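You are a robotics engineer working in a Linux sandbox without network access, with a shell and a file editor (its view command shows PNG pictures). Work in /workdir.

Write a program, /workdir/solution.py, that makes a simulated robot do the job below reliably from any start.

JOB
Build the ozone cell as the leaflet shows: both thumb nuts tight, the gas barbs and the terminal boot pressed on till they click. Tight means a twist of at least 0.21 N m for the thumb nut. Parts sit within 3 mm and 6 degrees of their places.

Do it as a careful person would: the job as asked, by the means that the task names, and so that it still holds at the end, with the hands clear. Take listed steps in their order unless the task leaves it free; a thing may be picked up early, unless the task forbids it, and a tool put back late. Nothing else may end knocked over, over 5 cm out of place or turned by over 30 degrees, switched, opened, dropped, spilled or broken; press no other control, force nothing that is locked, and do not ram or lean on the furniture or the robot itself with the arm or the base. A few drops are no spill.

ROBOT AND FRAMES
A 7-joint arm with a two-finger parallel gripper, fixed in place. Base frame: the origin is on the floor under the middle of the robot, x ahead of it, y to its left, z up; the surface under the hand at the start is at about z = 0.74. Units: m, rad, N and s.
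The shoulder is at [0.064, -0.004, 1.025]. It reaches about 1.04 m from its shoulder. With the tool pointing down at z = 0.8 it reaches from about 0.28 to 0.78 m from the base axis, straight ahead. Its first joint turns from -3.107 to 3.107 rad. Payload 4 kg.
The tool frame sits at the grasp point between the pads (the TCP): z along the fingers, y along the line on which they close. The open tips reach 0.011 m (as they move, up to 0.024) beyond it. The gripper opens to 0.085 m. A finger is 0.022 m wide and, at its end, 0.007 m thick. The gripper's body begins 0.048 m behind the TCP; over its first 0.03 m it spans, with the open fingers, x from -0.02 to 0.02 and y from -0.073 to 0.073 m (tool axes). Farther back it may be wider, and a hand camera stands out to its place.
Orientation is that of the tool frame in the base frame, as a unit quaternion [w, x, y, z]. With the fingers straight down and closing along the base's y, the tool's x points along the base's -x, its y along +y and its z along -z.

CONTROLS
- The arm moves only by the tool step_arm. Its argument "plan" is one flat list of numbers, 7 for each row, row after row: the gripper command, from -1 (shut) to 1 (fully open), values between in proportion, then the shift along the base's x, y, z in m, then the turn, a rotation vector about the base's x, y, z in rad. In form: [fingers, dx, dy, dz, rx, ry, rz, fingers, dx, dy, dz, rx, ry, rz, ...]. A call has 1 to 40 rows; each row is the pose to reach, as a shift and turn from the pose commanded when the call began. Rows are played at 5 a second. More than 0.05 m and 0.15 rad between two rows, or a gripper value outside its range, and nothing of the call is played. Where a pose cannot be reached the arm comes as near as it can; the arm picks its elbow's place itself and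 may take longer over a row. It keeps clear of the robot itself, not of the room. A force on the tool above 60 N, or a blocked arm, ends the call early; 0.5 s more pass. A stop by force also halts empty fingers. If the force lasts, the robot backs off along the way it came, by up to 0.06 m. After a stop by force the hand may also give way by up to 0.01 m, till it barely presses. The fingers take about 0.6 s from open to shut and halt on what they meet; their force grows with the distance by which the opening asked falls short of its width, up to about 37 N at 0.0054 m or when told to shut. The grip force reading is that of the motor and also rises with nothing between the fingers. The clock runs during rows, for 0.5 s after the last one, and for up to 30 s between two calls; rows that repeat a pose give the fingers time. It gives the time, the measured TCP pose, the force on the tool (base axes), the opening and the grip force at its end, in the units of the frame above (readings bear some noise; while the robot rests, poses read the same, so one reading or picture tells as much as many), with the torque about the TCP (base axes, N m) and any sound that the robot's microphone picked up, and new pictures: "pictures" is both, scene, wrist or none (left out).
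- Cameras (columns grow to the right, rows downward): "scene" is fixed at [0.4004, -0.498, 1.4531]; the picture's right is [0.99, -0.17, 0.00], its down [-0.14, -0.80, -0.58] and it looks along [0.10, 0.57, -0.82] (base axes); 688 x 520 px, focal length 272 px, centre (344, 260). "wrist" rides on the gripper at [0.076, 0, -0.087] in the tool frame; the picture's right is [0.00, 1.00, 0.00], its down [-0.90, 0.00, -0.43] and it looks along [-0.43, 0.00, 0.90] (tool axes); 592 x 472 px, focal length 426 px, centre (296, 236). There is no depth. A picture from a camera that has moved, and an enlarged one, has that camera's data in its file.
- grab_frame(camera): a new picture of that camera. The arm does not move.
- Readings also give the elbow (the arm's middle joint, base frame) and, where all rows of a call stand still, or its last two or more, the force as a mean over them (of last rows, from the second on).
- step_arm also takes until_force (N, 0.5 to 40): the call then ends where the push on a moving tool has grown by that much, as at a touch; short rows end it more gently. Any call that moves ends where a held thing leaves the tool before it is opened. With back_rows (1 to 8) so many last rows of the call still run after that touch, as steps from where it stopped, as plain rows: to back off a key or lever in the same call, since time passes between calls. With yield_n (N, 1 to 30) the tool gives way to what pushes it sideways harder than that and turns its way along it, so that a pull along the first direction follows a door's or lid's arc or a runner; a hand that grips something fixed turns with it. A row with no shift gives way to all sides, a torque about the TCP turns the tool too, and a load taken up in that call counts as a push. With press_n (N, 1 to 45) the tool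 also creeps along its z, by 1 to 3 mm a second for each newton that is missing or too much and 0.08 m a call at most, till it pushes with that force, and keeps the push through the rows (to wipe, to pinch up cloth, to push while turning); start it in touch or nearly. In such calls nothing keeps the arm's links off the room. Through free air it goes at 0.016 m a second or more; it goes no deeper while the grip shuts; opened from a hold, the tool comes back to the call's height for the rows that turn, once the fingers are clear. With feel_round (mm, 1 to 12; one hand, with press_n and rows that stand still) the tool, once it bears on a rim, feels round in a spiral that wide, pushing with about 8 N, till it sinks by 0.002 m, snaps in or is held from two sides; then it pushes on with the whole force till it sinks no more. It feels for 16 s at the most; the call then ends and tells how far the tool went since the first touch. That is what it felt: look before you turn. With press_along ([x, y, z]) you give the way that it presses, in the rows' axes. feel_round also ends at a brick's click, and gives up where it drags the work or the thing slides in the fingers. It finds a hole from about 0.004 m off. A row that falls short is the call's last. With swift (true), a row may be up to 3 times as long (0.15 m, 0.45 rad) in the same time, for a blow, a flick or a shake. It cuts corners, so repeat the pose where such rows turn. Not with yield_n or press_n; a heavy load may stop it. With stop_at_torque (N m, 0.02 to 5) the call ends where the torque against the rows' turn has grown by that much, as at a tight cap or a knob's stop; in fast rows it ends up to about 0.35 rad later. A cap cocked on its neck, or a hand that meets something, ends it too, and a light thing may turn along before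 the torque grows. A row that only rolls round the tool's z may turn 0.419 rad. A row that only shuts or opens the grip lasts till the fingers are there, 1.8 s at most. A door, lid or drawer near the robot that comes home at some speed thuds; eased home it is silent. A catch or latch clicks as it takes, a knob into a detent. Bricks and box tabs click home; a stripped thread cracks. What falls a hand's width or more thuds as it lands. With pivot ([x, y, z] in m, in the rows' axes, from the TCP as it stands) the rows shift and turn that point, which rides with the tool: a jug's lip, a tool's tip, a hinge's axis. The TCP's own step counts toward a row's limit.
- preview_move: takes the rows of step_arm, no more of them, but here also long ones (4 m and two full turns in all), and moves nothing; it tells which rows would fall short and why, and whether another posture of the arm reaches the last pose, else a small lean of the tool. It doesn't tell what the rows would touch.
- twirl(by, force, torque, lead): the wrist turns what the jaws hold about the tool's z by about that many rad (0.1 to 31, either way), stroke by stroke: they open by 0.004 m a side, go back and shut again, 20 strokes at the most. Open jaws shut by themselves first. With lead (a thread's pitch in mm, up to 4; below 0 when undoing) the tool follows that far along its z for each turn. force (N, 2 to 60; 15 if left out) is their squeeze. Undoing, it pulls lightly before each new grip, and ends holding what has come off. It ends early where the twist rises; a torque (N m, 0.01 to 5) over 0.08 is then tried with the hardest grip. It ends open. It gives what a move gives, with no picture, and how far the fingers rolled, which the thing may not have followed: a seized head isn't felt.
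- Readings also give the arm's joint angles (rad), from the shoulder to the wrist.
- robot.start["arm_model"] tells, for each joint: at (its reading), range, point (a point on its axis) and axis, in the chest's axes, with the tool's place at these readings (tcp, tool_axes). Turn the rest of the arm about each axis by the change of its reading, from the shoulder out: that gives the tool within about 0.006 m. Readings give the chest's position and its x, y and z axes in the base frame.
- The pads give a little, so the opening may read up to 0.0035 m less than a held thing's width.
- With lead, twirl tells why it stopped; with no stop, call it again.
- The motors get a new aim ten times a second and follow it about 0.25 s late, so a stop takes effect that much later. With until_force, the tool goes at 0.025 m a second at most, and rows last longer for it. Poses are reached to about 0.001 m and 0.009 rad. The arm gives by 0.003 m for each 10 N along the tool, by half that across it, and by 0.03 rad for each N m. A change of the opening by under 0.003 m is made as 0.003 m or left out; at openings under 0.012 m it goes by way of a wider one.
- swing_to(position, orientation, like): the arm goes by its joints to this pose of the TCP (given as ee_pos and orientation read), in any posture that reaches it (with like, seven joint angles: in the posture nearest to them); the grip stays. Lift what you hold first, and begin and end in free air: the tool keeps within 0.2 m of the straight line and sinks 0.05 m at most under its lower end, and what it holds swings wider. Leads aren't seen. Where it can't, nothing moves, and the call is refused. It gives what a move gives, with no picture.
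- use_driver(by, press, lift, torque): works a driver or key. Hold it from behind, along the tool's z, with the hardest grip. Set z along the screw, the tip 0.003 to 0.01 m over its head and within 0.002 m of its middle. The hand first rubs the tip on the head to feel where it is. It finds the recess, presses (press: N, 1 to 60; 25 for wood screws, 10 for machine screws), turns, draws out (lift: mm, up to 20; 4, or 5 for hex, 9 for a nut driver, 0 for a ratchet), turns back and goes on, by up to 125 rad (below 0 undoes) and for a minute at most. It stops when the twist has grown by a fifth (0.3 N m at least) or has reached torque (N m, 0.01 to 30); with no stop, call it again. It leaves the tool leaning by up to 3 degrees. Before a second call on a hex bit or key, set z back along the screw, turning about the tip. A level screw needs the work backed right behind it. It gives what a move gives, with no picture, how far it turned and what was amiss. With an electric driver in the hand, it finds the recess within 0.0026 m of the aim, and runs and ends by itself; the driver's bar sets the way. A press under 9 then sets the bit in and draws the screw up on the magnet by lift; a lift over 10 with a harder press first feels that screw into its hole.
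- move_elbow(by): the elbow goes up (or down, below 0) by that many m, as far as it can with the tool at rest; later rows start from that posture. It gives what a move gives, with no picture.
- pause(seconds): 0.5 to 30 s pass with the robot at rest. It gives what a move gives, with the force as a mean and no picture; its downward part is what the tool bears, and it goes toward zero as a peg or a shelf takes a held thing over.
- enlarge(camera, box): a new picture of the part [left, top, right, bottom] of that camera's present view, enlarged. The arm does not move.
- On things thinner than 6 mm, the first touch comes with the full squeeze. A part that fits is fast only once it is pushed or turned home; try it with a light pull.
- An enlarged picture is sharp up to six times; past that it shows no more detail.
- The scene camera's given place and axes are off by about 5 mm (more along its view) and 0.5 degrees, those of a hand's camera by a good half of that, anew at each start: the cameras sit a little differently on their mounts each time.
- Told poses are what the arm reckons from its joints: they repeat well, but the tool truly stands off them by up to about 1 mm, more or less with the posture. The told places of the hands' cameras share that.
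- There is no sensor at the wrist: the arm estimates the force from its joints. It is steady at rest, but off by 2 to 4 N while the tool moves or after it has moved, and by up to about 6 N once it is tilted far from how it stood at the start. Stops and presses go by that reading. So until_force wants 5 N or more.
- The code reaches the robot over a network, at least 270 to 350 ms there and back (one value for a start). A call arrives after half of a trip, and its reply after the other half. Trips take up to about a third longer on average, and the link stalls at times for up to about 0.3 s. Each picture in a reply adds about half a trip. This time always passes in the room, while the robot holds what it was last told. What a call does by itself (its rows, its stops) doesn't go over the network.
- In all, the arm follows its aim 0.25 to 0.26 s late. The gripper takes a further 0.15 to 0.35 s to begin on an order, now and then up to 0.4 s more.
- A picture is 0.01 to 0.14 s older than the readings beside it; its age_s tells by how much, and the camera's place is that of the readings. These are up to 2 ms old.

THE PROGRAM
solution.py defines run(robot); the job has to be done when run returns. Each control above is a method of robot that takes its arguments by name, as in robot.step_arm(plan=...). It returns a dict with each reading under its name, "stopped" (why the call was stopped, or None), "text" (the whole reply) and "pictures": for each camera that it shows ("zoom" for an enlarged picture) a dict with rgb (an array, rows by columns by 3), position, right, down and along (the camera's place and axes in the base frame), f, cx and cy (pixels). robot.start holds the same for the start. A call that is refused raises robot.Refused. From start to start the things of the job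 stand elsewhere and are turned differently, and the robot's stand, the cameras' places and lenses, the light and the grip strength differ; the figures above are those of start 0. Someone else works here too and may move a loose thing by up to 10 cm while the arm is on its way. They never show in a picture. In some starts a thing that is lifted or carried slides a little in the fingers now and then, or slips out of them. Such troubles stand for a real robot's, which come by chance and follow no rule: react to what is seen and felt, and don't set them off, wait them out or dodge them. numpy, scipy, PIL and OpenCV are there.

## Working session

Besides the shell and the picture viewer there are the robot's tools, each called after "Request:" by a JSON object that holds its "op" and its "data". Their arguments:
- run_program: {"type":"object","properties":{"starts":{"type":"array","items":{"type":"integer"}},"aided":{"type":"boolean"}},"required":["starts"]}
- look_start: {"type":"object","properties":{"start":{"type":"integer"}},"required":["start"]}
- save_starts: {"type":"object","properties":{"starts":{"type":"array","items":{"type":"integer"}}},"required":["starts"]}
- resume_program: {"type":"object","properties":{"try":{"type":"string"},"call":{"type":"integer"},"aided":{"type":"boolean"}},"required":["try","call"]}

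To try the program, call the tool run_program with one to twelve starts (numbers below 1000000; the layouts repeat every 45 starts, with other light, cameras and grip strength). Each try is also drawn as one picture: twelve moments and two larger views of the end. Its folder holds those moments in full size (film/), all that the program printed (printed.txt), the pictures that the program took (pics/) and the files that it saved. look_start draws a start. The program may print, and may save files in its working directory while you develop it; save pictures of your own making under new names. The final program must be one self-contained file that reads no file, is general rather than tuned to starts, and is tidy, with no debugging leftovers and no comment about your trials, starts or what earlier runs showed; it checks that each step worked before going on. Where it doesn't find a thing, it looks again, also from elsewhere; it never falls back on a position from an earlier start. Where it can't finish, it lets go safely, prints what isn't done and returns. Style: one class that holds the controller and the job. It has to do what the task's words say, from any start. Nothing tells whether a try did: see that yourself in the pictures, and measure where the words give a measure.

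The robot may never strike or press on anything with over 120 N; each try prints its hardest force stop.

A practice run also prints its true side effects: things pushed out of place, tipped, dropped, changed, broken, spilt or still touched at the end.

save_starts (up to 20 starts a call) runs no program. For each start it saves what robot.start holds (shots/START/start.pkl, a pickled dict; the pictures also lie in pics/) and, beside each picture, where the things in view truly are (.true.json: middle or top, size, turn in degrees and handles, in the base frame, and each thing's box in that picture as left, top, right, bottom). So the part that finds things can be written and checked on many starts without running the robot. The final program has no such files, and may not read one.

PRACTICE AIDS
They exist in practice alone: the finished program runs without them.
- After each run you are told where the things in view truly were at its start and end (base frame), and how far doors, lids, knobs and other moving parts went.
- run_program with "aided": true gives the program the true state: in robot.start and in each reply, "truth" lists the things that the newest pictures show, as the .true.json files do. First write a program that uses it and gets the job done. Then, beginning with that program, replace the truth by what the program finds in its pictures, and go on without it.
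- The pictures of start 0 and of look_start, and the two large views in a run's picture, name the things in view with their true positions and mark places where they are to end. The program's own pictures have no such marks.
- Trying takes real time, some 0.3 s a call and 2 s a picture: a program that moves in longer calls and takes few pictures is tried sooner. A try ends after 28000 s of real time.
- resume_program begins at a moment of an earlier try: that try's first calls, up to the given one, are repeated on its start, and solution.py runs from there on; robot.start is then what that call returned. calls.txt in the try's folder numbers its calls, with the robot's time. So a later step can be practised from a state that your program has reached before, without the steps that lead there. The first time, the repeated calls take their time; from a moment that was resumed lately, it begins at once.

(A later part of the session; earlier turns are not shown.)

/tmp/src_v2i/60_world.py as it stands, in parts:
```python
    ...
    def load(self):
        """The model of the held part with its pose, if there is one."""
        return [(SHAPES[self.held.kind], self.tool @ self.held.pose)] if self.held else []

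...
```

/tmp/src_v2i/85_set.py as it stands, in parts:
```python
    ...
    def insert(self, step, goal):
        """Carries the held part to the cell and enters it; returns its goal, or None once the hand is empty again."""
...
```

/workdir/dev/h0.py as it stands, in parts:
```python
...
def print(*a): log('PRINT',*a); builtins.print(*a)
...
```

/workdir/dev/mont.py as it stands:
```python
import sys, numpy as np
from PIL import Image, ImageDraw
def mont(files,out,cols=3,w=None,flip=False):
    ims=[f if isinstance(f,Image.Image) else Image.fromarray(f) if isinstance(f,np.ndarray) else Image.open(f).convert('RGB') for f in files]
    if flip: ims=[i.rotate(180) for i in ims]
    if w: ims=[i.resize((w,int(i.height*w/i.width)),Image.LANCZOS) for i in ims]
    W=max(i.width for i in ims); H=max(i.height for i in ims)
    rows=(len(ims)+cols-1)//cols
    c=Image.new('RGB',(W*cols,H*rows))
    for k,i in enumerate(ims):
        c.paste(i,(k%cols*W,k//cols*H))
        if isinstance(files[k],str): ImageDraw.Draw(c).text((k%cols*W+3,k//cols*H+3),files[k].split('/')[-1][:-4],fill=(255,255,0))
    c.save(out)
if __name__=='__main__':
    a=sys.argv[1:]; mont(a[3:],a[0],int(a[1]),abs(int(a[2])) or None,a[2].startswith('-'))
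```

View /tmp/a1.png

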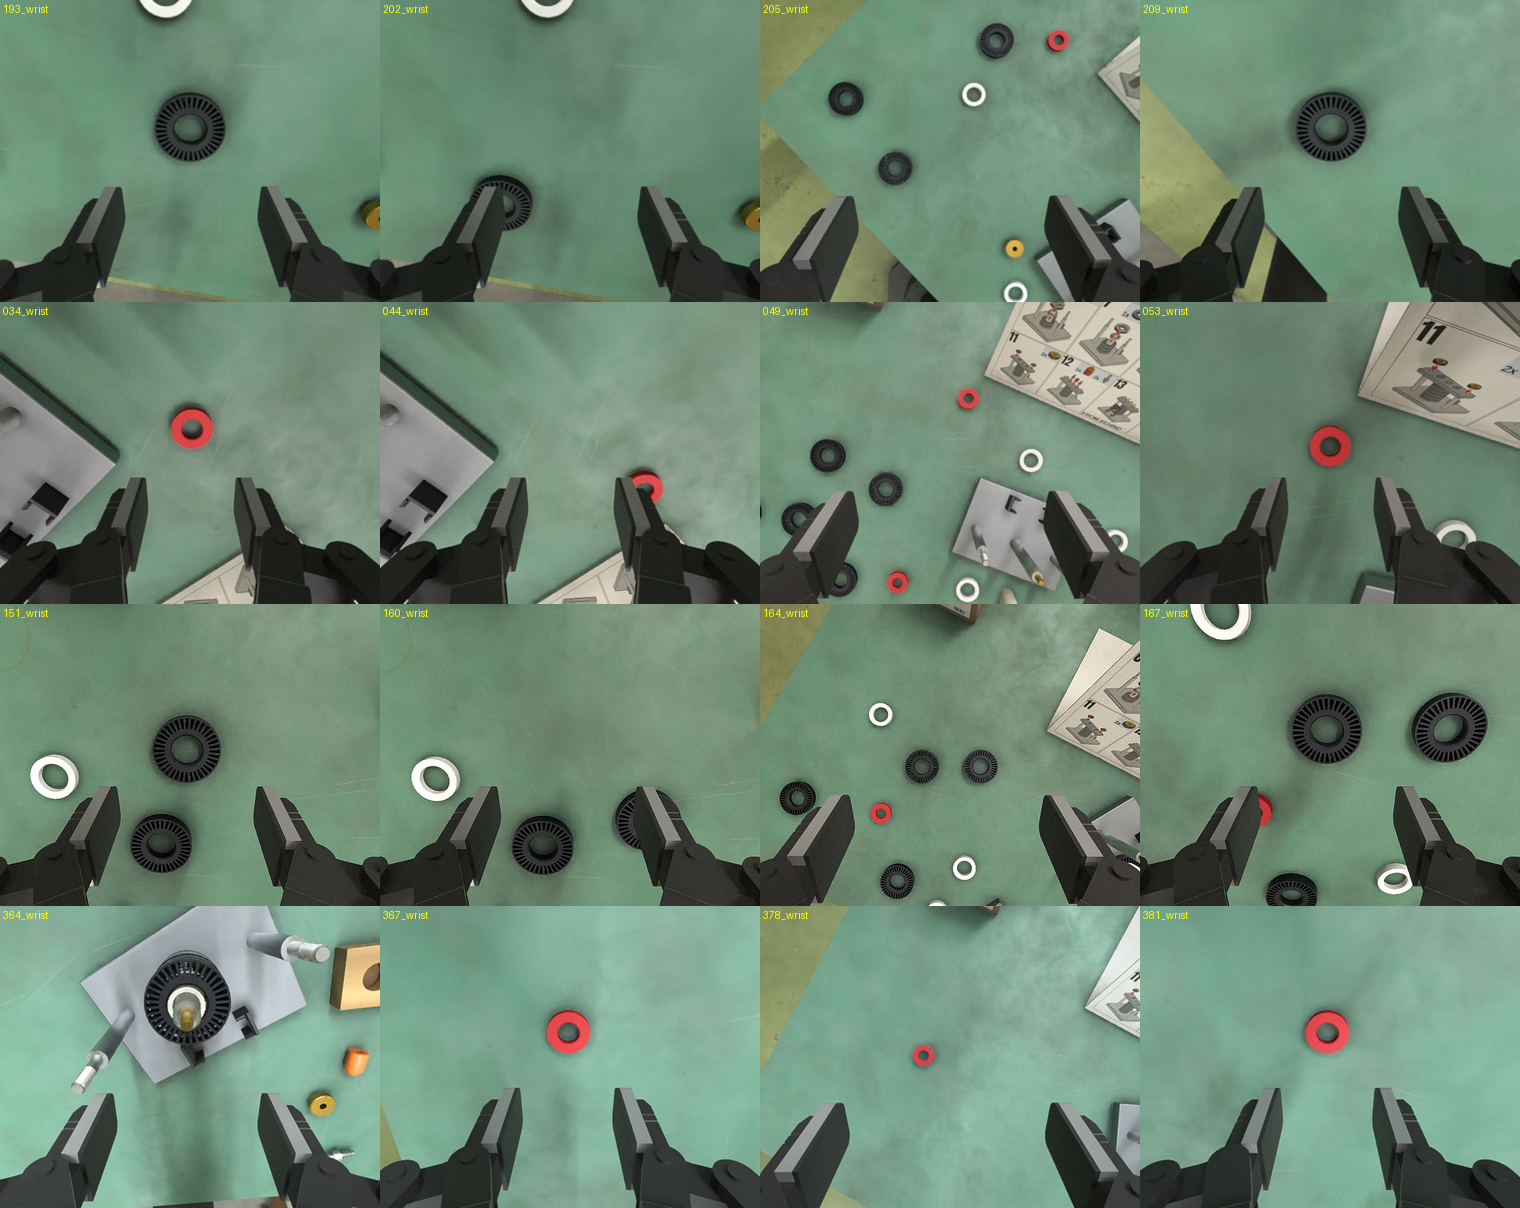

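View /tmp/a2.png

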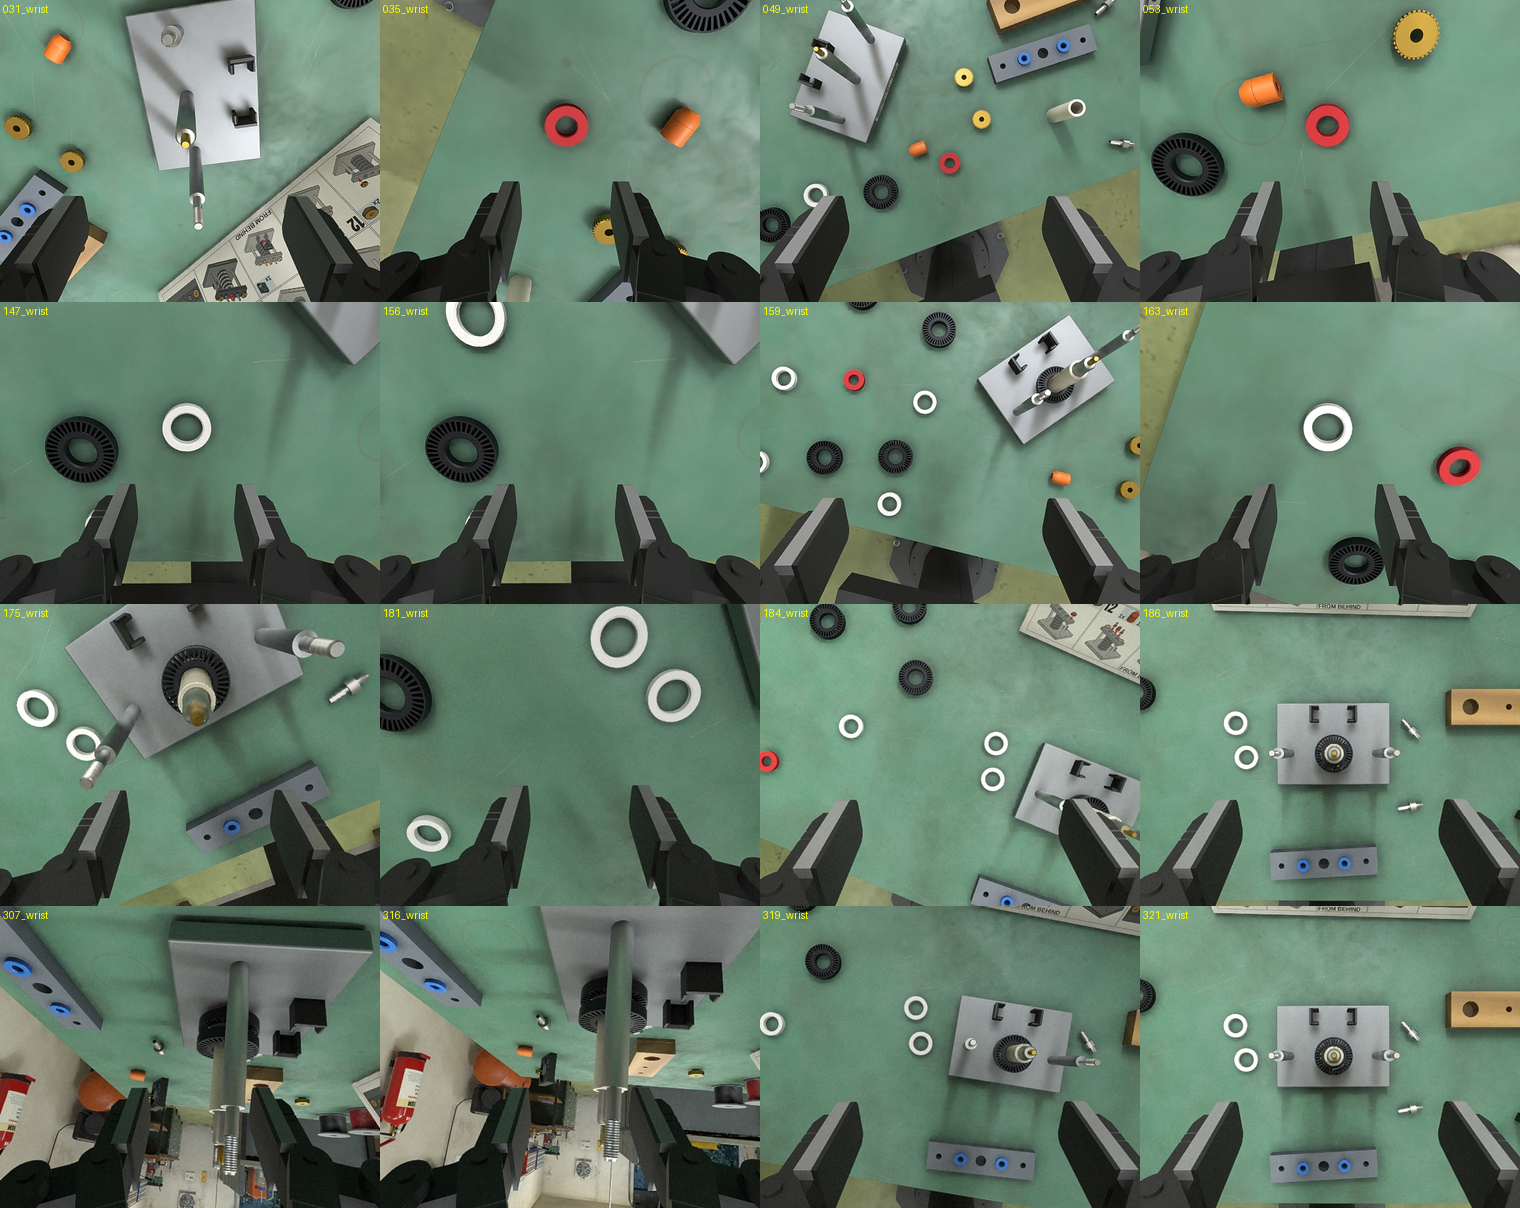

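```bash
cd /workdir; python3 - <<'EOF'
import sys,glob,os,json
sys.path.insert(0,'/workdir/dev')
from mont import mont
fs=sorted(glob.glob('/workdir/runs/041_start206/pics/*_wrist.png'),key=lambda f:int(os.path.basename(f).split('_')[0]))
sel=[f for f in fs if 175<=int(os.path.basename(f).split('_')[0])<=345]
for f in sel:
    j=json.load(open(f[:-3]+'json')); print(os.path.basename(f), j['position'], j['along'])
mont(sel[:24],'/tmp/a.png',6,260)
EOF
sed -n 160,310p runs/041_start206/calls.txt | awk '{printf "%s:%s:%s ", $1,$2,substr($4,1,2)}'
```

```text
175_wrist.png [0.606, -0.0238, 1.0269] [-0.3787, 0.2126, -0.9008]
181_wrist.png [0.6386, 0.1786, 0.9516] [-0.3745, 0.2137, -0.9023]
184_wrist.png [0.5741, 0.2164, 1.2] [-0.0081, -0.0005, -1.0]
186_wrist.png [0.5663, -0.0001, 1.2] [-0.0088, -0.002, -1.0]
189_wrist.png [0.4537, 0.2701, 1.2001] [-0.0038, -0.009, -1.0]
191_wrist.png [0.4778, 0.0861, 1.1999] [-0.005, -0.0018, -1.0]
193_wrist.png [0.6647, 0.1225, 1.2] [-0.0048, -0.0012, -1.0]
196_wrist.png [0.6147, -0.113, 1.2001] [-0.0061, -0.0012, -1.0]
201_wrist.png [0.5304, 0.2095, 0.927] [0.0146, -0.7897, -0.6134]
210_wrist.png [0.5371, 0.2137, 0.9116] [-0.0278, -0.8742, -0.4847]
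221_wrist.png [0.6017, 0.1607, 0.9557] [-0.4199, -0.5752, -0.7021]
234_wrist.png [0.5535, 0.2242, 0.9172] [-0.1007, -0.8302, -0.5483]
245_wrist.png [0.6136, 0.1617, 0.9519] [-0.4758, -0.5745, -0.666]
258_wrist.png [0.5792, 0.1444, 0.9921] [-0.1405, -0.3689, -0.9188]
271_wrist.png [0.5576, 0.2318, 0.8889] [-0.1998, -0.9309, -0.3058]
282_wrist.png [0.6275, 0.1604, 0.9312] [-0.6214, -0.5797, -0.527]
294_wrist.png [0.5905, 0.1472, 0.9842] [-0.2044, -0.3948, -0.8958]
307_wrist.png [0.5536, 0.2318, 0.8947] [-0.0641, -0.9333, -0.3533]
316_wrist.png [0.5619, 0.217, 0.8855] [-0.1041, -0.9617, -0.2538]
319_wrist.png [0.5496, 0.0847, 1.2001] [-0.0101, 0.001, -1.0]
321_wrist.png [0.5666, -0.001, 1.1997] [-0.0077, -0.0012, -1.0]
323_wrist.png [0.4481, 0.1513, 1.2002] [-0.0078, -0.0041, -1.0]
326_wrist.png [0.4782, 0.0848, 1.2002] [-0.008, -0.0034, -1.0]
328_wrist.png [0.6157, -0.017, 1.1996] [-0.0069, -0.0034, -1.0]
330_wrist.png [0.615, -0.1134, 1.2007] [-0.0044, 0.003, -1.0]
333_wrist.png [0.6881, 0.1796, 0.9521] [-0.4145, -0.1171, -0.9025]
343_wrist.png [0.6064, 0.0245, 1.0296] [-0.3711, -0.2222, -0.9016]
160:342.6:gr 161:347.7:sw 162:348.0:gr 163:353.8:st 164:355.1:st 165:359.2:sw 166:361.3:st 167:361.6:gr 168:365.6:st 169:367.9:st 170:370.1:st 171:371.3:st 172:373.0:st 173:374.5:st 174:377.0:st 175:377.3:gr 176:380.7:st 177:386.6:sw 178:388.4:st 179:390.4:st 180:392.0:st 181:393.3:st 182:394.7:st 183:396.3:st 184:398.5:st 185:398.9:gr 186:403.3:st 187:404.7:st 188:410.8:sw 189:412.0:st 190:413.8:st 191:416.3:st 192:418.5:st 193:419.7:st 194:421.4:st 195:422.9:st 196:425.4:st 197:425.7:gr 198:429.1:st 199:435.1:sw 200:436.7:st 201:438.7:st 202:440.1:st 203:441.4:st 204:442.8:st 205:445.0:st 206:446.6:st 207:447.0:gr 208:449.9:st 209:451.2:st 210:454.1:sw 211:456.1:st 212:457.8:st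 213:460.0:st 214:461.5:st 215:462.7:st 216:464.2:st 217:465.6:st 218:467.5:st 219:467.9:gr 220:471.5:st 221:473.0:st 222:479.7:sw 223:481.1:st 224:482.8:st 225:485.2:st 226:486.9:st 227:488.1:st 228:489.8:st 229:491.9:st 230:493.2:st 231:493.6:gr 232:496.9:st 233:503.2:sw 234:504.9:st 235:506.8:st 236:508.2:st 237:509.5:st 238:511.1:st 239:512.6:st 240:514.1:st 241:514.5:gr 242:518.0:st 243:519.6:st 244:523.0:sw 245:524.4:st 246:526.8:st 247:529.0:st 248:530.6:st 249:531.9:st 250:533.3:st 251:535.5:st 252:537.7:st 253:538.1:gr 254:541.7:st 255:543.1:st 256:549.0:sw 257:550.2:st 258:552.6:st 259:555.1:st 260:556.7:st 261:558.0:st 262:559.6:st 263:561.8:st 264:563.0:st 265:563.4:gr 266:568.1:st 267:570.2:st 268:571.7:st 269:573.0:st 270:574.8:st 271:576.4:st 272:578.9:st 273:579.3:gr 274:584.0:st 275:587.5:sw 276:587.8:gr 277:592.0:sw 278:592.3:gr 279:595.9:sw 280:596.3:gr 281:600.5:sw 282:600.9:gr 283:605.1:sw 284:605.5:gr 285:609.2:sw 286:609.6:gr 287:614.3:st 288:616.8:sw 289:617.2:gr 290:620.5:st 291:622.4:st 292:624.5:st 293:625.8:st 294:627.8:st 295:629.2:st 296:632.0:sw 297:633.2:st 298:633.6:gr 299:635.6:st 300:638.8:st 301:640.0:st 302:641.4:st 303:643.6:st 304:644.8:st 305:645.2:gr 306:648.4:st 307:652.5:sw 308:652.9:gr 309:656.0:st 310:657.9:st 
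```

View /tmp/a.png

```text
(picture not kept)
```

```bash
cd /workdir; cat src/40_find.py
```

```text
    # ------------------------------------------------------------------ finding things on the mat

    def segment(self, view, screens):
        """Sets the view's colours relative to the mat, and its masks of the mat and of what known things hide."""
        logs = np.log(cv2.GaussianBlur(view.rgb.astype(np.float32), (0, 0), 0.8) + 8)
        tint = logs[..., [0, 2, 1]] - logs[..., 1:2] * np.float32([1, 1, 0])
        red, blue = tint[..., 0], tint[..., 1]
        green = (red < -0.1) & (red + blue < -0.17) & (blue > red - 0.12) & (blue < 0.05)
        view.tint = tint - (np.median(tint[green], axis=0) if green.mean() > 0.02 else np.float32([-0.22, -0.16, 5]))
        red, blue = view.tint[..., 0], view.tint[..., 1]
        covered = sum(self.silhouette(view, *one) for one in [*view.screens, *screens])
        view.hidden = cv2.dilate(covered, np.ones((11, 11))) > 0
        view.mat = (0.8 * red + 0.6 * blue < 0.125) & (np.abs(0.6 * red - 0.8 * blue) < 0.13) & ~view.hidden

    @staticmethod
    def blobs(view):
        """The contours of patches that aren't mat, as a whole and split up by their colours."""
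        red, blue, light = np.moveaxis(view.tint, 2, 0)
        other = ~view.mat & ~view.hidden
        grey = other & (red < 0.36) & (blue > red - 0.27)
        masks = (other, other & ~grey, other & (red > 0.62), grey, grey & (light < -0.35), grey & (light > -0.1),
                 cv2.morphologyEx(grey.astype(np.uint8), cv2.MORPH_OPEN, np.ones((17, 17))))
        for mask in masks:
            mask = cv2.morphologyEx(mask.astype(np.uint8), cv2.MORPH_CLOSE, np.ones((3, 3)))
            contours, family = cv2.findContours(mask, cv2.RETR_CCOMP, cv2.CHAIN_APPROX_NONE)
            yield from (one for k, one in enumerate(contours) if family[0, k, 3] < 0 and cv2.contourArea(one) > 60)

    @staticmethod
    def thing(kind, rest, stand):
        """A thing at rest: its stand is the frame under its middle, its range how far off it was seen from."""
        return SimpleNamespace(kind=kind, rest=rest, stand=stand, pose=stand @ RESTS[kind, rest][0],
                               score=0.0, range=1.0)

    def rests(self, kinds):
        """The ways in which things of some kinds may rest."""
        return [key for key in RESTS if key[0] in kinds and (key not in TUMBLED or key[0] in self.astray)]

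    def on_mat(self, points, margin=0.015):
        """Whether points lie over the free mat, with a margin to its end."""
        return self.inland[cells(points)] > margin

    def guesses(self, view, contour, kinds, least):
        """The things whose colour and silhouette suit a patch."""
        left, top, wide, high = cv2.boundingRect(contour)
        corner, size = (left - wide // 2, top - high // 2), (2 * high, 2 * wide)
        patch = cv2.drawContours(np.zeros(size, np.uint8), [contour - corner], 0, 1, -1)
        v, u = np.add(np.nonzero(patch), np.array(corner)[::-1, None])
        colour = np.median(view.tint[v, u][~view.mat[v, u]], axis=0)
        for kind, rest in self.rests(kinds):
            model, (resting, fold) = SHAPES[kind], RESTS[kind, rest]
            if np.any(colour < COLOURS[kind][0]) or np.any(colour > COLOURS[kind][1]):
                continue
            bulk = model.hulls[len(model.cones) if len(model.boxes) else -1]
            height = TABLE + carry(resting, bulk).mean(0)[2]
            _, sides, slant = cv2.minAreaRect(np.float32(self.on_level(view, contour[:, 0], height)[:, :2] / MM))
            if not 0.4 < np.hypot(*sides) * MM / (2 * model.radius) < 1.7:
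                continue
            aim, tried = self.on_level(view, (u.mean(), v.mean()), height), []
            apart = 10 if (kind, rest) == ('fan', 'upright') or (kind, rest) in TUMBLED else 90
            for yaw in [0] if fold == ROUND else np.radians(slant + np.arange(0, 360 / fold, apart)):
                stand = pose((*aim[:2], TABLE), (0, 0, yaw))
                for _ in range(3):
                    guess = self.thing(kind, rest, stand)
                    drawn = self.silhouette(view, model, guess.pose, corner, size)
                    mass = cv2.moments(drawn)
                    middle = np.array([mass['m10'], mass['m01']]) / max(mass['m00'], 1) + corner
                    stand = pose(aim - self.on_level(view, middle, height)) @ stand
                guess.score = (drawn & patch).sum() / (drawn | patch).sum() + MIRRORED.get(kind, 0)
                tried.append(guess)
            tried.sort(key=lambda one: -one.score)
            yield from (one for one in tried[:2] if one.score > max(least, tried[0].score - 0.15))

    def settle(self, view, thing):
        """The thing, fitted to the view as it rests, with a score for how well it fits."""
        model, (resting, fold) = SHAPES[thing.kind], RESTS[thing.kind, thing.rest]
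        spread = (0.004, 0.004, 0.0005, 0, 0, 0 if fold == ROUND else 0.1)
        away = norm(self.camera(view)[:3, 3] - thing.pose[:3, 3])
        where, support = (self.seek(view, model, thing.pose, spread) if away < 0.4 and fold < ROUND
                          else self.fit([view], model, thing.pose, spread))
        fitted = self.thing(thing.kind, thing.rest, where @ inv(resting))
        fitted.score, fitted.range = support + thing.score, away
        return fitted

    def overlap(self, one, other):
        """Whether two things can't both be there."""
        if gap(one.stand, other.stand) > SHAPES[one.kind].radius + SHAPES[other.kind].radius:
            return False
        return gap(one.stand, other.stand) < 0.012 or any(
            self.distance(SHAPES[a.kind], a.pose, carry(b.pose, SKINS[b.kind])).min() < -0.0035
            for a, b in ((one, other), (other, one)))

    def spot(self, view, screens=(), kinds=(*PARTS, 'block')):
        """The things that a view shows on the mat."""
        self.segment(view, screens)
        whole = np.pad(~view.hidden[3:-3, 3:-3], 3)
        guesses = [one for contour in self.blobs(view) for one in self.guesses(view, contour, kinds, 0.62)
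                   if one.kind != 'barb' or whole[contour[:, 0, 1], contour[:, 0, 0]].all()]
        tried, fits = [], []
        for guess in sorted(guesses, key=lambda one: -one.score):
            if any((guess.kind, guess.rest) == (one.kind, one.rest) and np.abs(guess.pose - one.pose).max() < 0.1
                   and gap(guess.stand, one.stand) < 0.003 for one in tried):
                continue
            if (guess.kind, guess.rest) in TUMBLED and not self.on_mat(guess.stand[:3, 3]):
                continue
            tried.append(guess)
            inside = self.silhouette(view, SHAPES[guess.kind], guess.pose)
            border = cv2.dilate(inside, np.ones((11, 11))) > cv2.dilate(inside, np.ones((5, 5)))
            in_view = np.sum(border & ~view.hidden)
            if in_view > 0.5 * border.sum() and view.mat[border].sum() > 0.5 * in_view:
                fits.append(self.settle(view, guess))
        found = []
        for one in sorted(fits, key=lambda one: -one.score):
            if one.score > 1.4 - MIRRORED.get(one.kind, 0) and not any(self.overlap(one, other) for other in found):
                found.append(one)
        return found

    def level_under(self, thing):
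        """The height of the mat, or of what else there is to lie on, at about a thing's place and height."""
        points, foot = self.obstacles(thing), thing.stand[:3, 3]
        under = norm(points[:, :2] - foot[:2], axis=1) < 0.004
        return points[under & (points[:, 2] < max(TABLE + 0.026, foot[2] + 0.008)), 2].max(initial=TABLE)

    def likeness(self, view, kind, pixels):
        """For each row of pixels: the shares that have the colour of a kind of thing, and that are plainly mat."""
        masks = cv2.inRange(view.tint, *COLOURS[kind]), cv2.erode(np.uint8(view.mat), np.ones((5, 5)))
        return tuple(np.mean(mask[self.indices(view, pixels)] > 0, axis=-1) for mask in masks)

    def air_round(self, thing, points, floor=TABLE):
        """For each row of points of a thing: how near it comes to a floor, the cell and the things beside it."""
        beside = [(SHAPES[one.kind], one.pose) for one in self.things if gap(one.stand, thing.stand) > 0.015]
        near = [one for one in self.assembly() + beside if gap(one[1], thing.stand) < one[0].radius + 0.1]
        return np.min([points[..., 2] - floor, *(self.distance(*one, points) for one in near)], axis=(0, -1))

    def grounded(self, view, thing, where):
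        """A pose of a thing, moved along the line of sight to the nearest place where it bears on something."""
        points, shifts = carry(where, SKINS[thing.kind][::3]), np.arange(-20, 21) * MM
        ray = unit(self.camera(view)[:3, 3] - points.mean(0))
        free = self.air_round(thing, points + shifts[:, None, None] * ray) > -MM
        return pose(min(shifts[1:][free[1:] & ~free[:-1]], key=abs, default=0) * ray) @ where

    def make_out(self, view, thing):
        """A thing that may lie on or lean against others, as its edges and colour show it near a guess; else None."""
        model, (resting, fold) = SHAPES[thing.kind], RESTS[thing.kind, thing.rest]
        screens, yaw, found = self.assembly() + self.load(), 0 if fold == ROUND else 0.12, []
        level = pose((*thing.stand[:2, 3], self.level_under(thing)), (0, 0, np.arctan2(*thing.stand[1::-1, 0])))
        flat = self.seek(view, model, level @ resting, (0.003, 0.003, 0.0003, 0, 0, yaw), screens=screens)
        leaning = self.seek(view, model, thing.pose, (0.003, 0.003, 0.005, 0.2, 0.2, yaw), screens=screens)
        for _ in range(2):
            leaning = self.fit([view], model, self.grounded(view, thing, leaning[0]),
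                               (0.001, 0.001, 0.001, 0.1, 0.1, yaw), screens=screens, reach=3)
        propped = self.air_round(thing, carry(leaning[0], SKINS[thing.kind]), floor=0) < 0.004
        for (where, support), doubt in ((flat, 0), (leaning, 0.08 if propped else 0.25)):
            shown, whole = (len(self.outline(view, model, where, some)[0]) for some in (screens + view.screens, ()))
            points, one = carry(where, SKINS[thing.kind]), self.thing(thing.kind, thing.rest, where @ inv(resting))
            coloured, bare = self.likeness(view, thing.kind, self.project(view, points))
            one.score = support + 0.6 - doubt - max(0.0, bare - 0.1 - 2 * MIRRORED.get(thing.kind, 0))
            one.range = norm(self.camera(view)[:3, 3] - where[:3, 3])
            if support + KNURLED.get(thing.kind, 0) > max(0.56, 0.8 - 0.5 * coloured) and shown > 0.55 * whole:
                found += [one] if self.air_round(thing, points) > -0.004 else []
        return max(found, key=by_score, default=None)

    def attitudes(self, kind):
        """The rests and stands that a stray part may have: on or aslant the base, or on the head."""
        for _, rest in self.rests([kind]):
            resting, fold = RESTS[kind, rest]
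            stands = [spin(yaw) for yaw in np.arange(0, 2 * np.pi / fold, 0.27)]
            if rest == 'upright' and kind in (*RINGS, 'seal'):
                stands += [spin(yaw) @ pitch(0.7) for yaw in np.arange(0, 2 * np.pi, 0.52)]
            for stand, level in product(stands, (0.01, 0.137) if kind in ('nut', *CLICKING) else (0.01,)):
                yield rest, lifted(stand, TABLE + level - carry(stand @ resting, SHAPES[kind].corners)[:, 2].min())

    def hideouts(self, view, kind):
        """The pixels at which a stray part may be: of its colour, over the mat, and clear of all that is known."""
        coloured = cv2.blur(cv2.inRange(view.tint, *COLOURS[kind]), (25, 25)) > 25
        for model, where in view.screens + [(SHAPES[one.kind], one.pose) for one in self.things
                                            if one.kind == kind or (one.kind in PARTS and one.score > 1.5)]:
            coloured &= self.silhouette(view, model, where) == 0
        pixels = np.argwhere(coloured[30:-30:3, 30:-30:3])[:, ::-1] * 3 + 30
        for height in (0.06, 0.12, 0.18):
            pixels = pixels[self.clutter[cells(self.on_level(view, pixels, TABLE + height))] < height]
        return pixels[self.on_mat(self.on_level(view, pixels, TABLE + 0.02))]

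    def scan(self, view, kind):
        """Searches a view from above for the edges of a stray part that doesn't lie free on the mat."""
        model, pixels, peaks, guesses = SHAPES[kind], self.hideouts(view, kind), [], []
        for rest, stand in self.attitudes(kind) if len(pixels) else ():
            middle = carry(stand @ RESTS[kind, rest][0], model.middle)
            where = pose(self.on_level(view, view.centre, middle[2]) - middle) @ stand @ RESTS[kind, rest][0]
            edges, normals = self.normals(view, where, *self.outline(view, model, where))
            faces = self.project(view, carry(where, SKINS[kind][::1 + len(SKINS[kind]) // 40]))
            few, shifts = slice(None, None, 1 + len(edges) // 70), pixels[:, None] - view.centre
            coloured, bare = self.likeness(view, kind, shifts + faces)
            merit = self.edge_merit(view, shifts + edges[few], normals[few], 2) + 0.2 * coloured - bare
            for _ in range(6):
                best = pixels[merit.argmax()]
                shift = pose(self.on_level(view, best, middle[2]) - middle)
                peaks.append((merit.max(), self.thing(kind, rest, shift @ stand)))
                merit[np.abs(pixels - best).max(1) < 12] = -1
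        for _, guess in sorted(peaks, key=first, reverse=True):
            if len(guesses) < 10 and sum(gap(guess.stand, one.stand) < 0.012 for one in guesses) < 3:
                guesses.append(guess)
        found = [one for one in (self.make_out(view, guess) for guess in guesses) if one
                 and self.on_mat(one.stand[:3, 3]) and all(gap(one.stand, at) > 0.012 for _, at in self.assembly())
                 and all(old.kind != kind and old.score < one.score for old in self.things if self.overlap(one, old))]
        for one in found:
            one.score -= 0.1 * sum(gap(one.stand, mirage) < 0.02 for mirage in self.mirages)
        return found
```

```bash
cd /workdir
cat dev/off.py; cat dev/t1.py; cat dev/at.sh; cat src/20_camera.py | head -60; cat src/10_init.py
```

```text
"offline helpers"
import sys,glob,pickle,json,numpy as np,cv2
from PIL import Image
sys.path[:0]=['/workdir','/workdir/dev']
np.set_printoptions(precision=2,suppress=True,linewidth=170)
from mont import mont
import cell as C
from cell import *
C.OzoneCell.astray=set(); C.OzoneCell.mirages=[]; C.OzoneCell.inland=np.ones((len(RADII),len(BEARINGS))); C.OzoneCell.snags=np.zeros((0,3))
def blank():
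    c=C.OzoneCell.__new__(C.OzoneCell); c.mount=np.eye(4); c.things=[]; c.fitted=[]; c.cell=None; c.mat=None; c.heights=None; c.held=None
    return c
def T_of(p):
    T=pose(p['tcp']); T[:3,:3]=p['R']; return T
def data():
    for f in sorted(glob.glob('/workdir/runs/008_start*/data.pkl'),key=lambda f:int(f.split('start')[1].split('/')[0])): yield int(f.split('start')[1].split('/')[0]),pickle.load(open(f,'rb'))
def true_cell(D):
    b=[t for t in D['truth'] if t['name']=='cell base'][0]
    return pose((*b['centre'][:2],TABLE),(0,0,np.radians(b['yaw'])))@pose((0,-0.015,0))
def overlay(c,v,items,scale=2,crop=True,screens=(),pad=12):
    im=cv2.resize(v.rgb,None,fx=scale,fy=scale,interpolation=cv2.INTER_CUBIC); allp=[]
    for m,T in items:
        m=SHAPES[m] if isinstance(m,str) else m
        P,t=c.outline(v,m,T,[*screens,*v.screens])
        if not len(P): continue
        px,n=c.normals(v,T,P,t); miss,ok=c.match(v,px,n,1.5); allp.append(px)
        for p,k in zip(px,ok&(abs(miss)<0.8)): cv2.circle(im,tuple(np.round(((p+.5)*scale-.5)*8).astype(int)),6,(0,255,0) if k else (255,0,255),-1,shift=3)
    if crop and allp:
        a=np.vstack(allp); l,t=np.maximum(a.min(0)-pad,0)*scale; r,b=(a.max(0)+pad)*scale; im=im[int(t):int(b),int(l):int(r)]
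    return im
def loadpic(path):
    p=json.load(open(path+'.json')); p['rgb']=np.array(Image.open(path+'.png').convert('RGB')); return p
def state(run,tag):
    c=C.OzoneCell.__new__(C.OzoneCell); c.__dict__.update(pickle.load(open(glob.glob(f'/workdir/runs/{run}*/state_{tag}.pkl')[0],'rb'))); return c
def view_of(c,run,n,width=0.05):
    p=loadpic(glob.glob(f'/workdir/runs/{run}*/pics/{n:03d}_*.png')[0][:-4]); c.tool=c.told_pose(p)@np.linalg.inv(c.on_hand if hasattr(c,'on_hand') else c.lens.told); c.width=width
    return c.prepare(p,c.tool,width)
def show(*ims):
    h=max(i.shape[0] for i in ims); Image.fromarray(np.hstack([np.pad(i,((0,h-i.shape[0]),(0,4),(0,0))) for i in ims])).save('/tmp/a.png')
def six(T): return np.r_[T[:3,3]*1000,np.degrees(Rotation.from_matrix(T[:3,:3]).as_rotvec())]
import see,re
def at_look(run,call):
    "controller state and view at a look of a run"
    d=see.folder(run); S=pickle.load(open(d+'/looks.pkl','rb'))[call]
    c=C.OzoneCell.__new__(C.OzoneCell); c.__dict__.update({k:pickle.loads(v) for k,v in S.items()})
    return c,c.prepare(loadpic(see.picmap(run)[call][:-4]),c.tool,c.width)
def looks(run,what):
    "calls of the pictures that were followed by a log line starting with what"
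    out=[]; call=None; kind=None
    for l in open(see.folder(run)+'/log.txt'):
        if m:=re.search(r'#(\d+) grab_frame',l): call=int(m[1])
        if l.startswith('==== step'): kind=l.split()[-1]
        if l.startswith(what): out.append((kind,call))
    return out

def run(robot):
    c=OzoneCell(Spy(robot)); guarded(c,c.work)
#!/bin/bash
# at.sh RUN STEP [LAST] : harness that resumes at the beginning of a step; prints the call to resume at
cat > /tmp/t4.py <<E
def run(robot):
    c=restore(robot,'/workdir/runs/$1/state_step$2.pkl')
    def job():
        for step in STEPS[$2:${3:-$2}+1]: c.install(step)
        c.withdraw()
    guarded(c,job)
E
/workdir/build.sh /workdir/dev/h0.py /tmp/t4.py; grep "saved step$2 " /workdir/runs/$1/log.txt

    # ------------------------------------------------------------------ the hand camera

    def look(self):
        """A new picture of the hand camera. Once calibrated, the arm's readings are brought in line with its place."""
        picture = self.robot.grab_frame(camera='wrist')['pictures']['wrist']
        if self.built:
            shift = pose(picture['position'] - carry(self.tool, self.on_hand[:3, 3]))
            self.drift, self.aim, self.tool = shift @ self.drift, shift @ self.aim, shift @ self.tool
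        return self.prepare(picture, self.tool, self.width)

    @staticmethod
    def told_pose(picture):
        told = pose(picture['position'])
        told[:3, :3] = Rotation.from_matrix(np.c_[picture['right'], picture['down'], picture['along']]).as_matrix()
        return told

    def prepare(self, picture, tool, width):
        """A view: the picture, smoothed for finding edges, with its camera and the fingers that show in it."""
        rgb = np.asarray(picture['rgb'])
        smooth = cv2.GaussianBlur(rgb.astype(np.float32), (0, 0), 0.7)
        smooth -= 0.5 * smooth.mean(2, keepdims=True)
        grain = np.median(norm(smooth[:, 2:] - smooth[:, :-2], axis=2))
        return SimpleNamespace(rgb=rgb, smooth=smooth, grain=max(1.2, 1.2 * grain), maps=None, f=picture['f'],
                               centre=np.array([picture['cx'], picture['cy']]) - 0.5, told=self.told_pose(picture),
                               tool=tool, screens=[(fingers(width), tool)])

    def camera(self, view):
        return view.told @ self.mount

    def project(self, view, points):
        camera = self.camera(view)
        local = (np.asarray(points) - camera[:3, 3]) @ camera[:3, :3]
        return view.centre + view.f * local[..., :2] / np.maximum(local[..., 2:], 0.005)

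    @staticmethod
    def indices(view, pixels):
        """The rows and columns of the picture that are nearest to some pixels."""
        return tuple(np.round(pixels[..., k]).clip(0, view.rgb.shape[1 - k] - 1).astype(int) for k in (1, 0))

    def on_level(self, view, pixels, height):
        """Where the rays through pixels meet a level plane."""
        camera = self.camera(view)
        flat = (np.asarray(pixels, float) - view.centre) / view.f
        rays = flat @ camera[:3, :2].T + camera[:3, 2]
        return camera[:3, 3] + rays * (height - camera[2, 3]) / np.minimum(rays[..., 2:], -0.01)

    def silhouette(self, view, model, where, corner=(0, 0), size=None):
        """The pixels that a model covers, in the whole picture or in a window of it."""
        mask = np.zeros(view.rgb.shape[:2] if size is None else size, np.uint8)
        for hull in model.hulls:
            pixels = (self.project(view, carry(where, hull)) - corner).clip(-2e4, 2e4)
            cv2.fillConvexPoly(mask, cv2.convexHull(np.round(pixels * 8).astype(np.int32)), 1, shift=3)
        return mask


class OzoneCell:
    """The controller and the job."""

    def __init__(self, robot):
        self.robot = robot
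        self.drift = np.eye(4)  # from the arm's readings to the frame of the hand camera's told places
        self.clicks = 0
        self.note(robot.start)
        self.on_hand = inv(self.tool) @ self.told_pose(robot.start['pictures']['wrist'])
        self.mount = np.eye(4)  # how the hand camera truly sits, relative to its told place
        self.aim = self.tool  # the pose last commanded
        self.grip = OPEN  # the opening last commanded
        self.things = []  # what lies about on the mat
        self.built = []  # the base and the parts on it, with their places in the cell's frame
        self.cell = None
        self.astray = set()  # the kinds of the parts that have slipped or have gone missing
        self.snags = np.zeros((0, 3))  # where the fingertips have met something that isn't known
        self.mirages = []  # the places of things that a closer look didn't bear out
        self.held = None  # the part in the hand, with its pose in the tool's frame
        self.clutter = np.zeros((len(RADII), len(BEARINGS)))  # heights of the things that have no model
        self.inland = np.zeros(self.clutter.shape)  # how far it is to the end of the free mat
```

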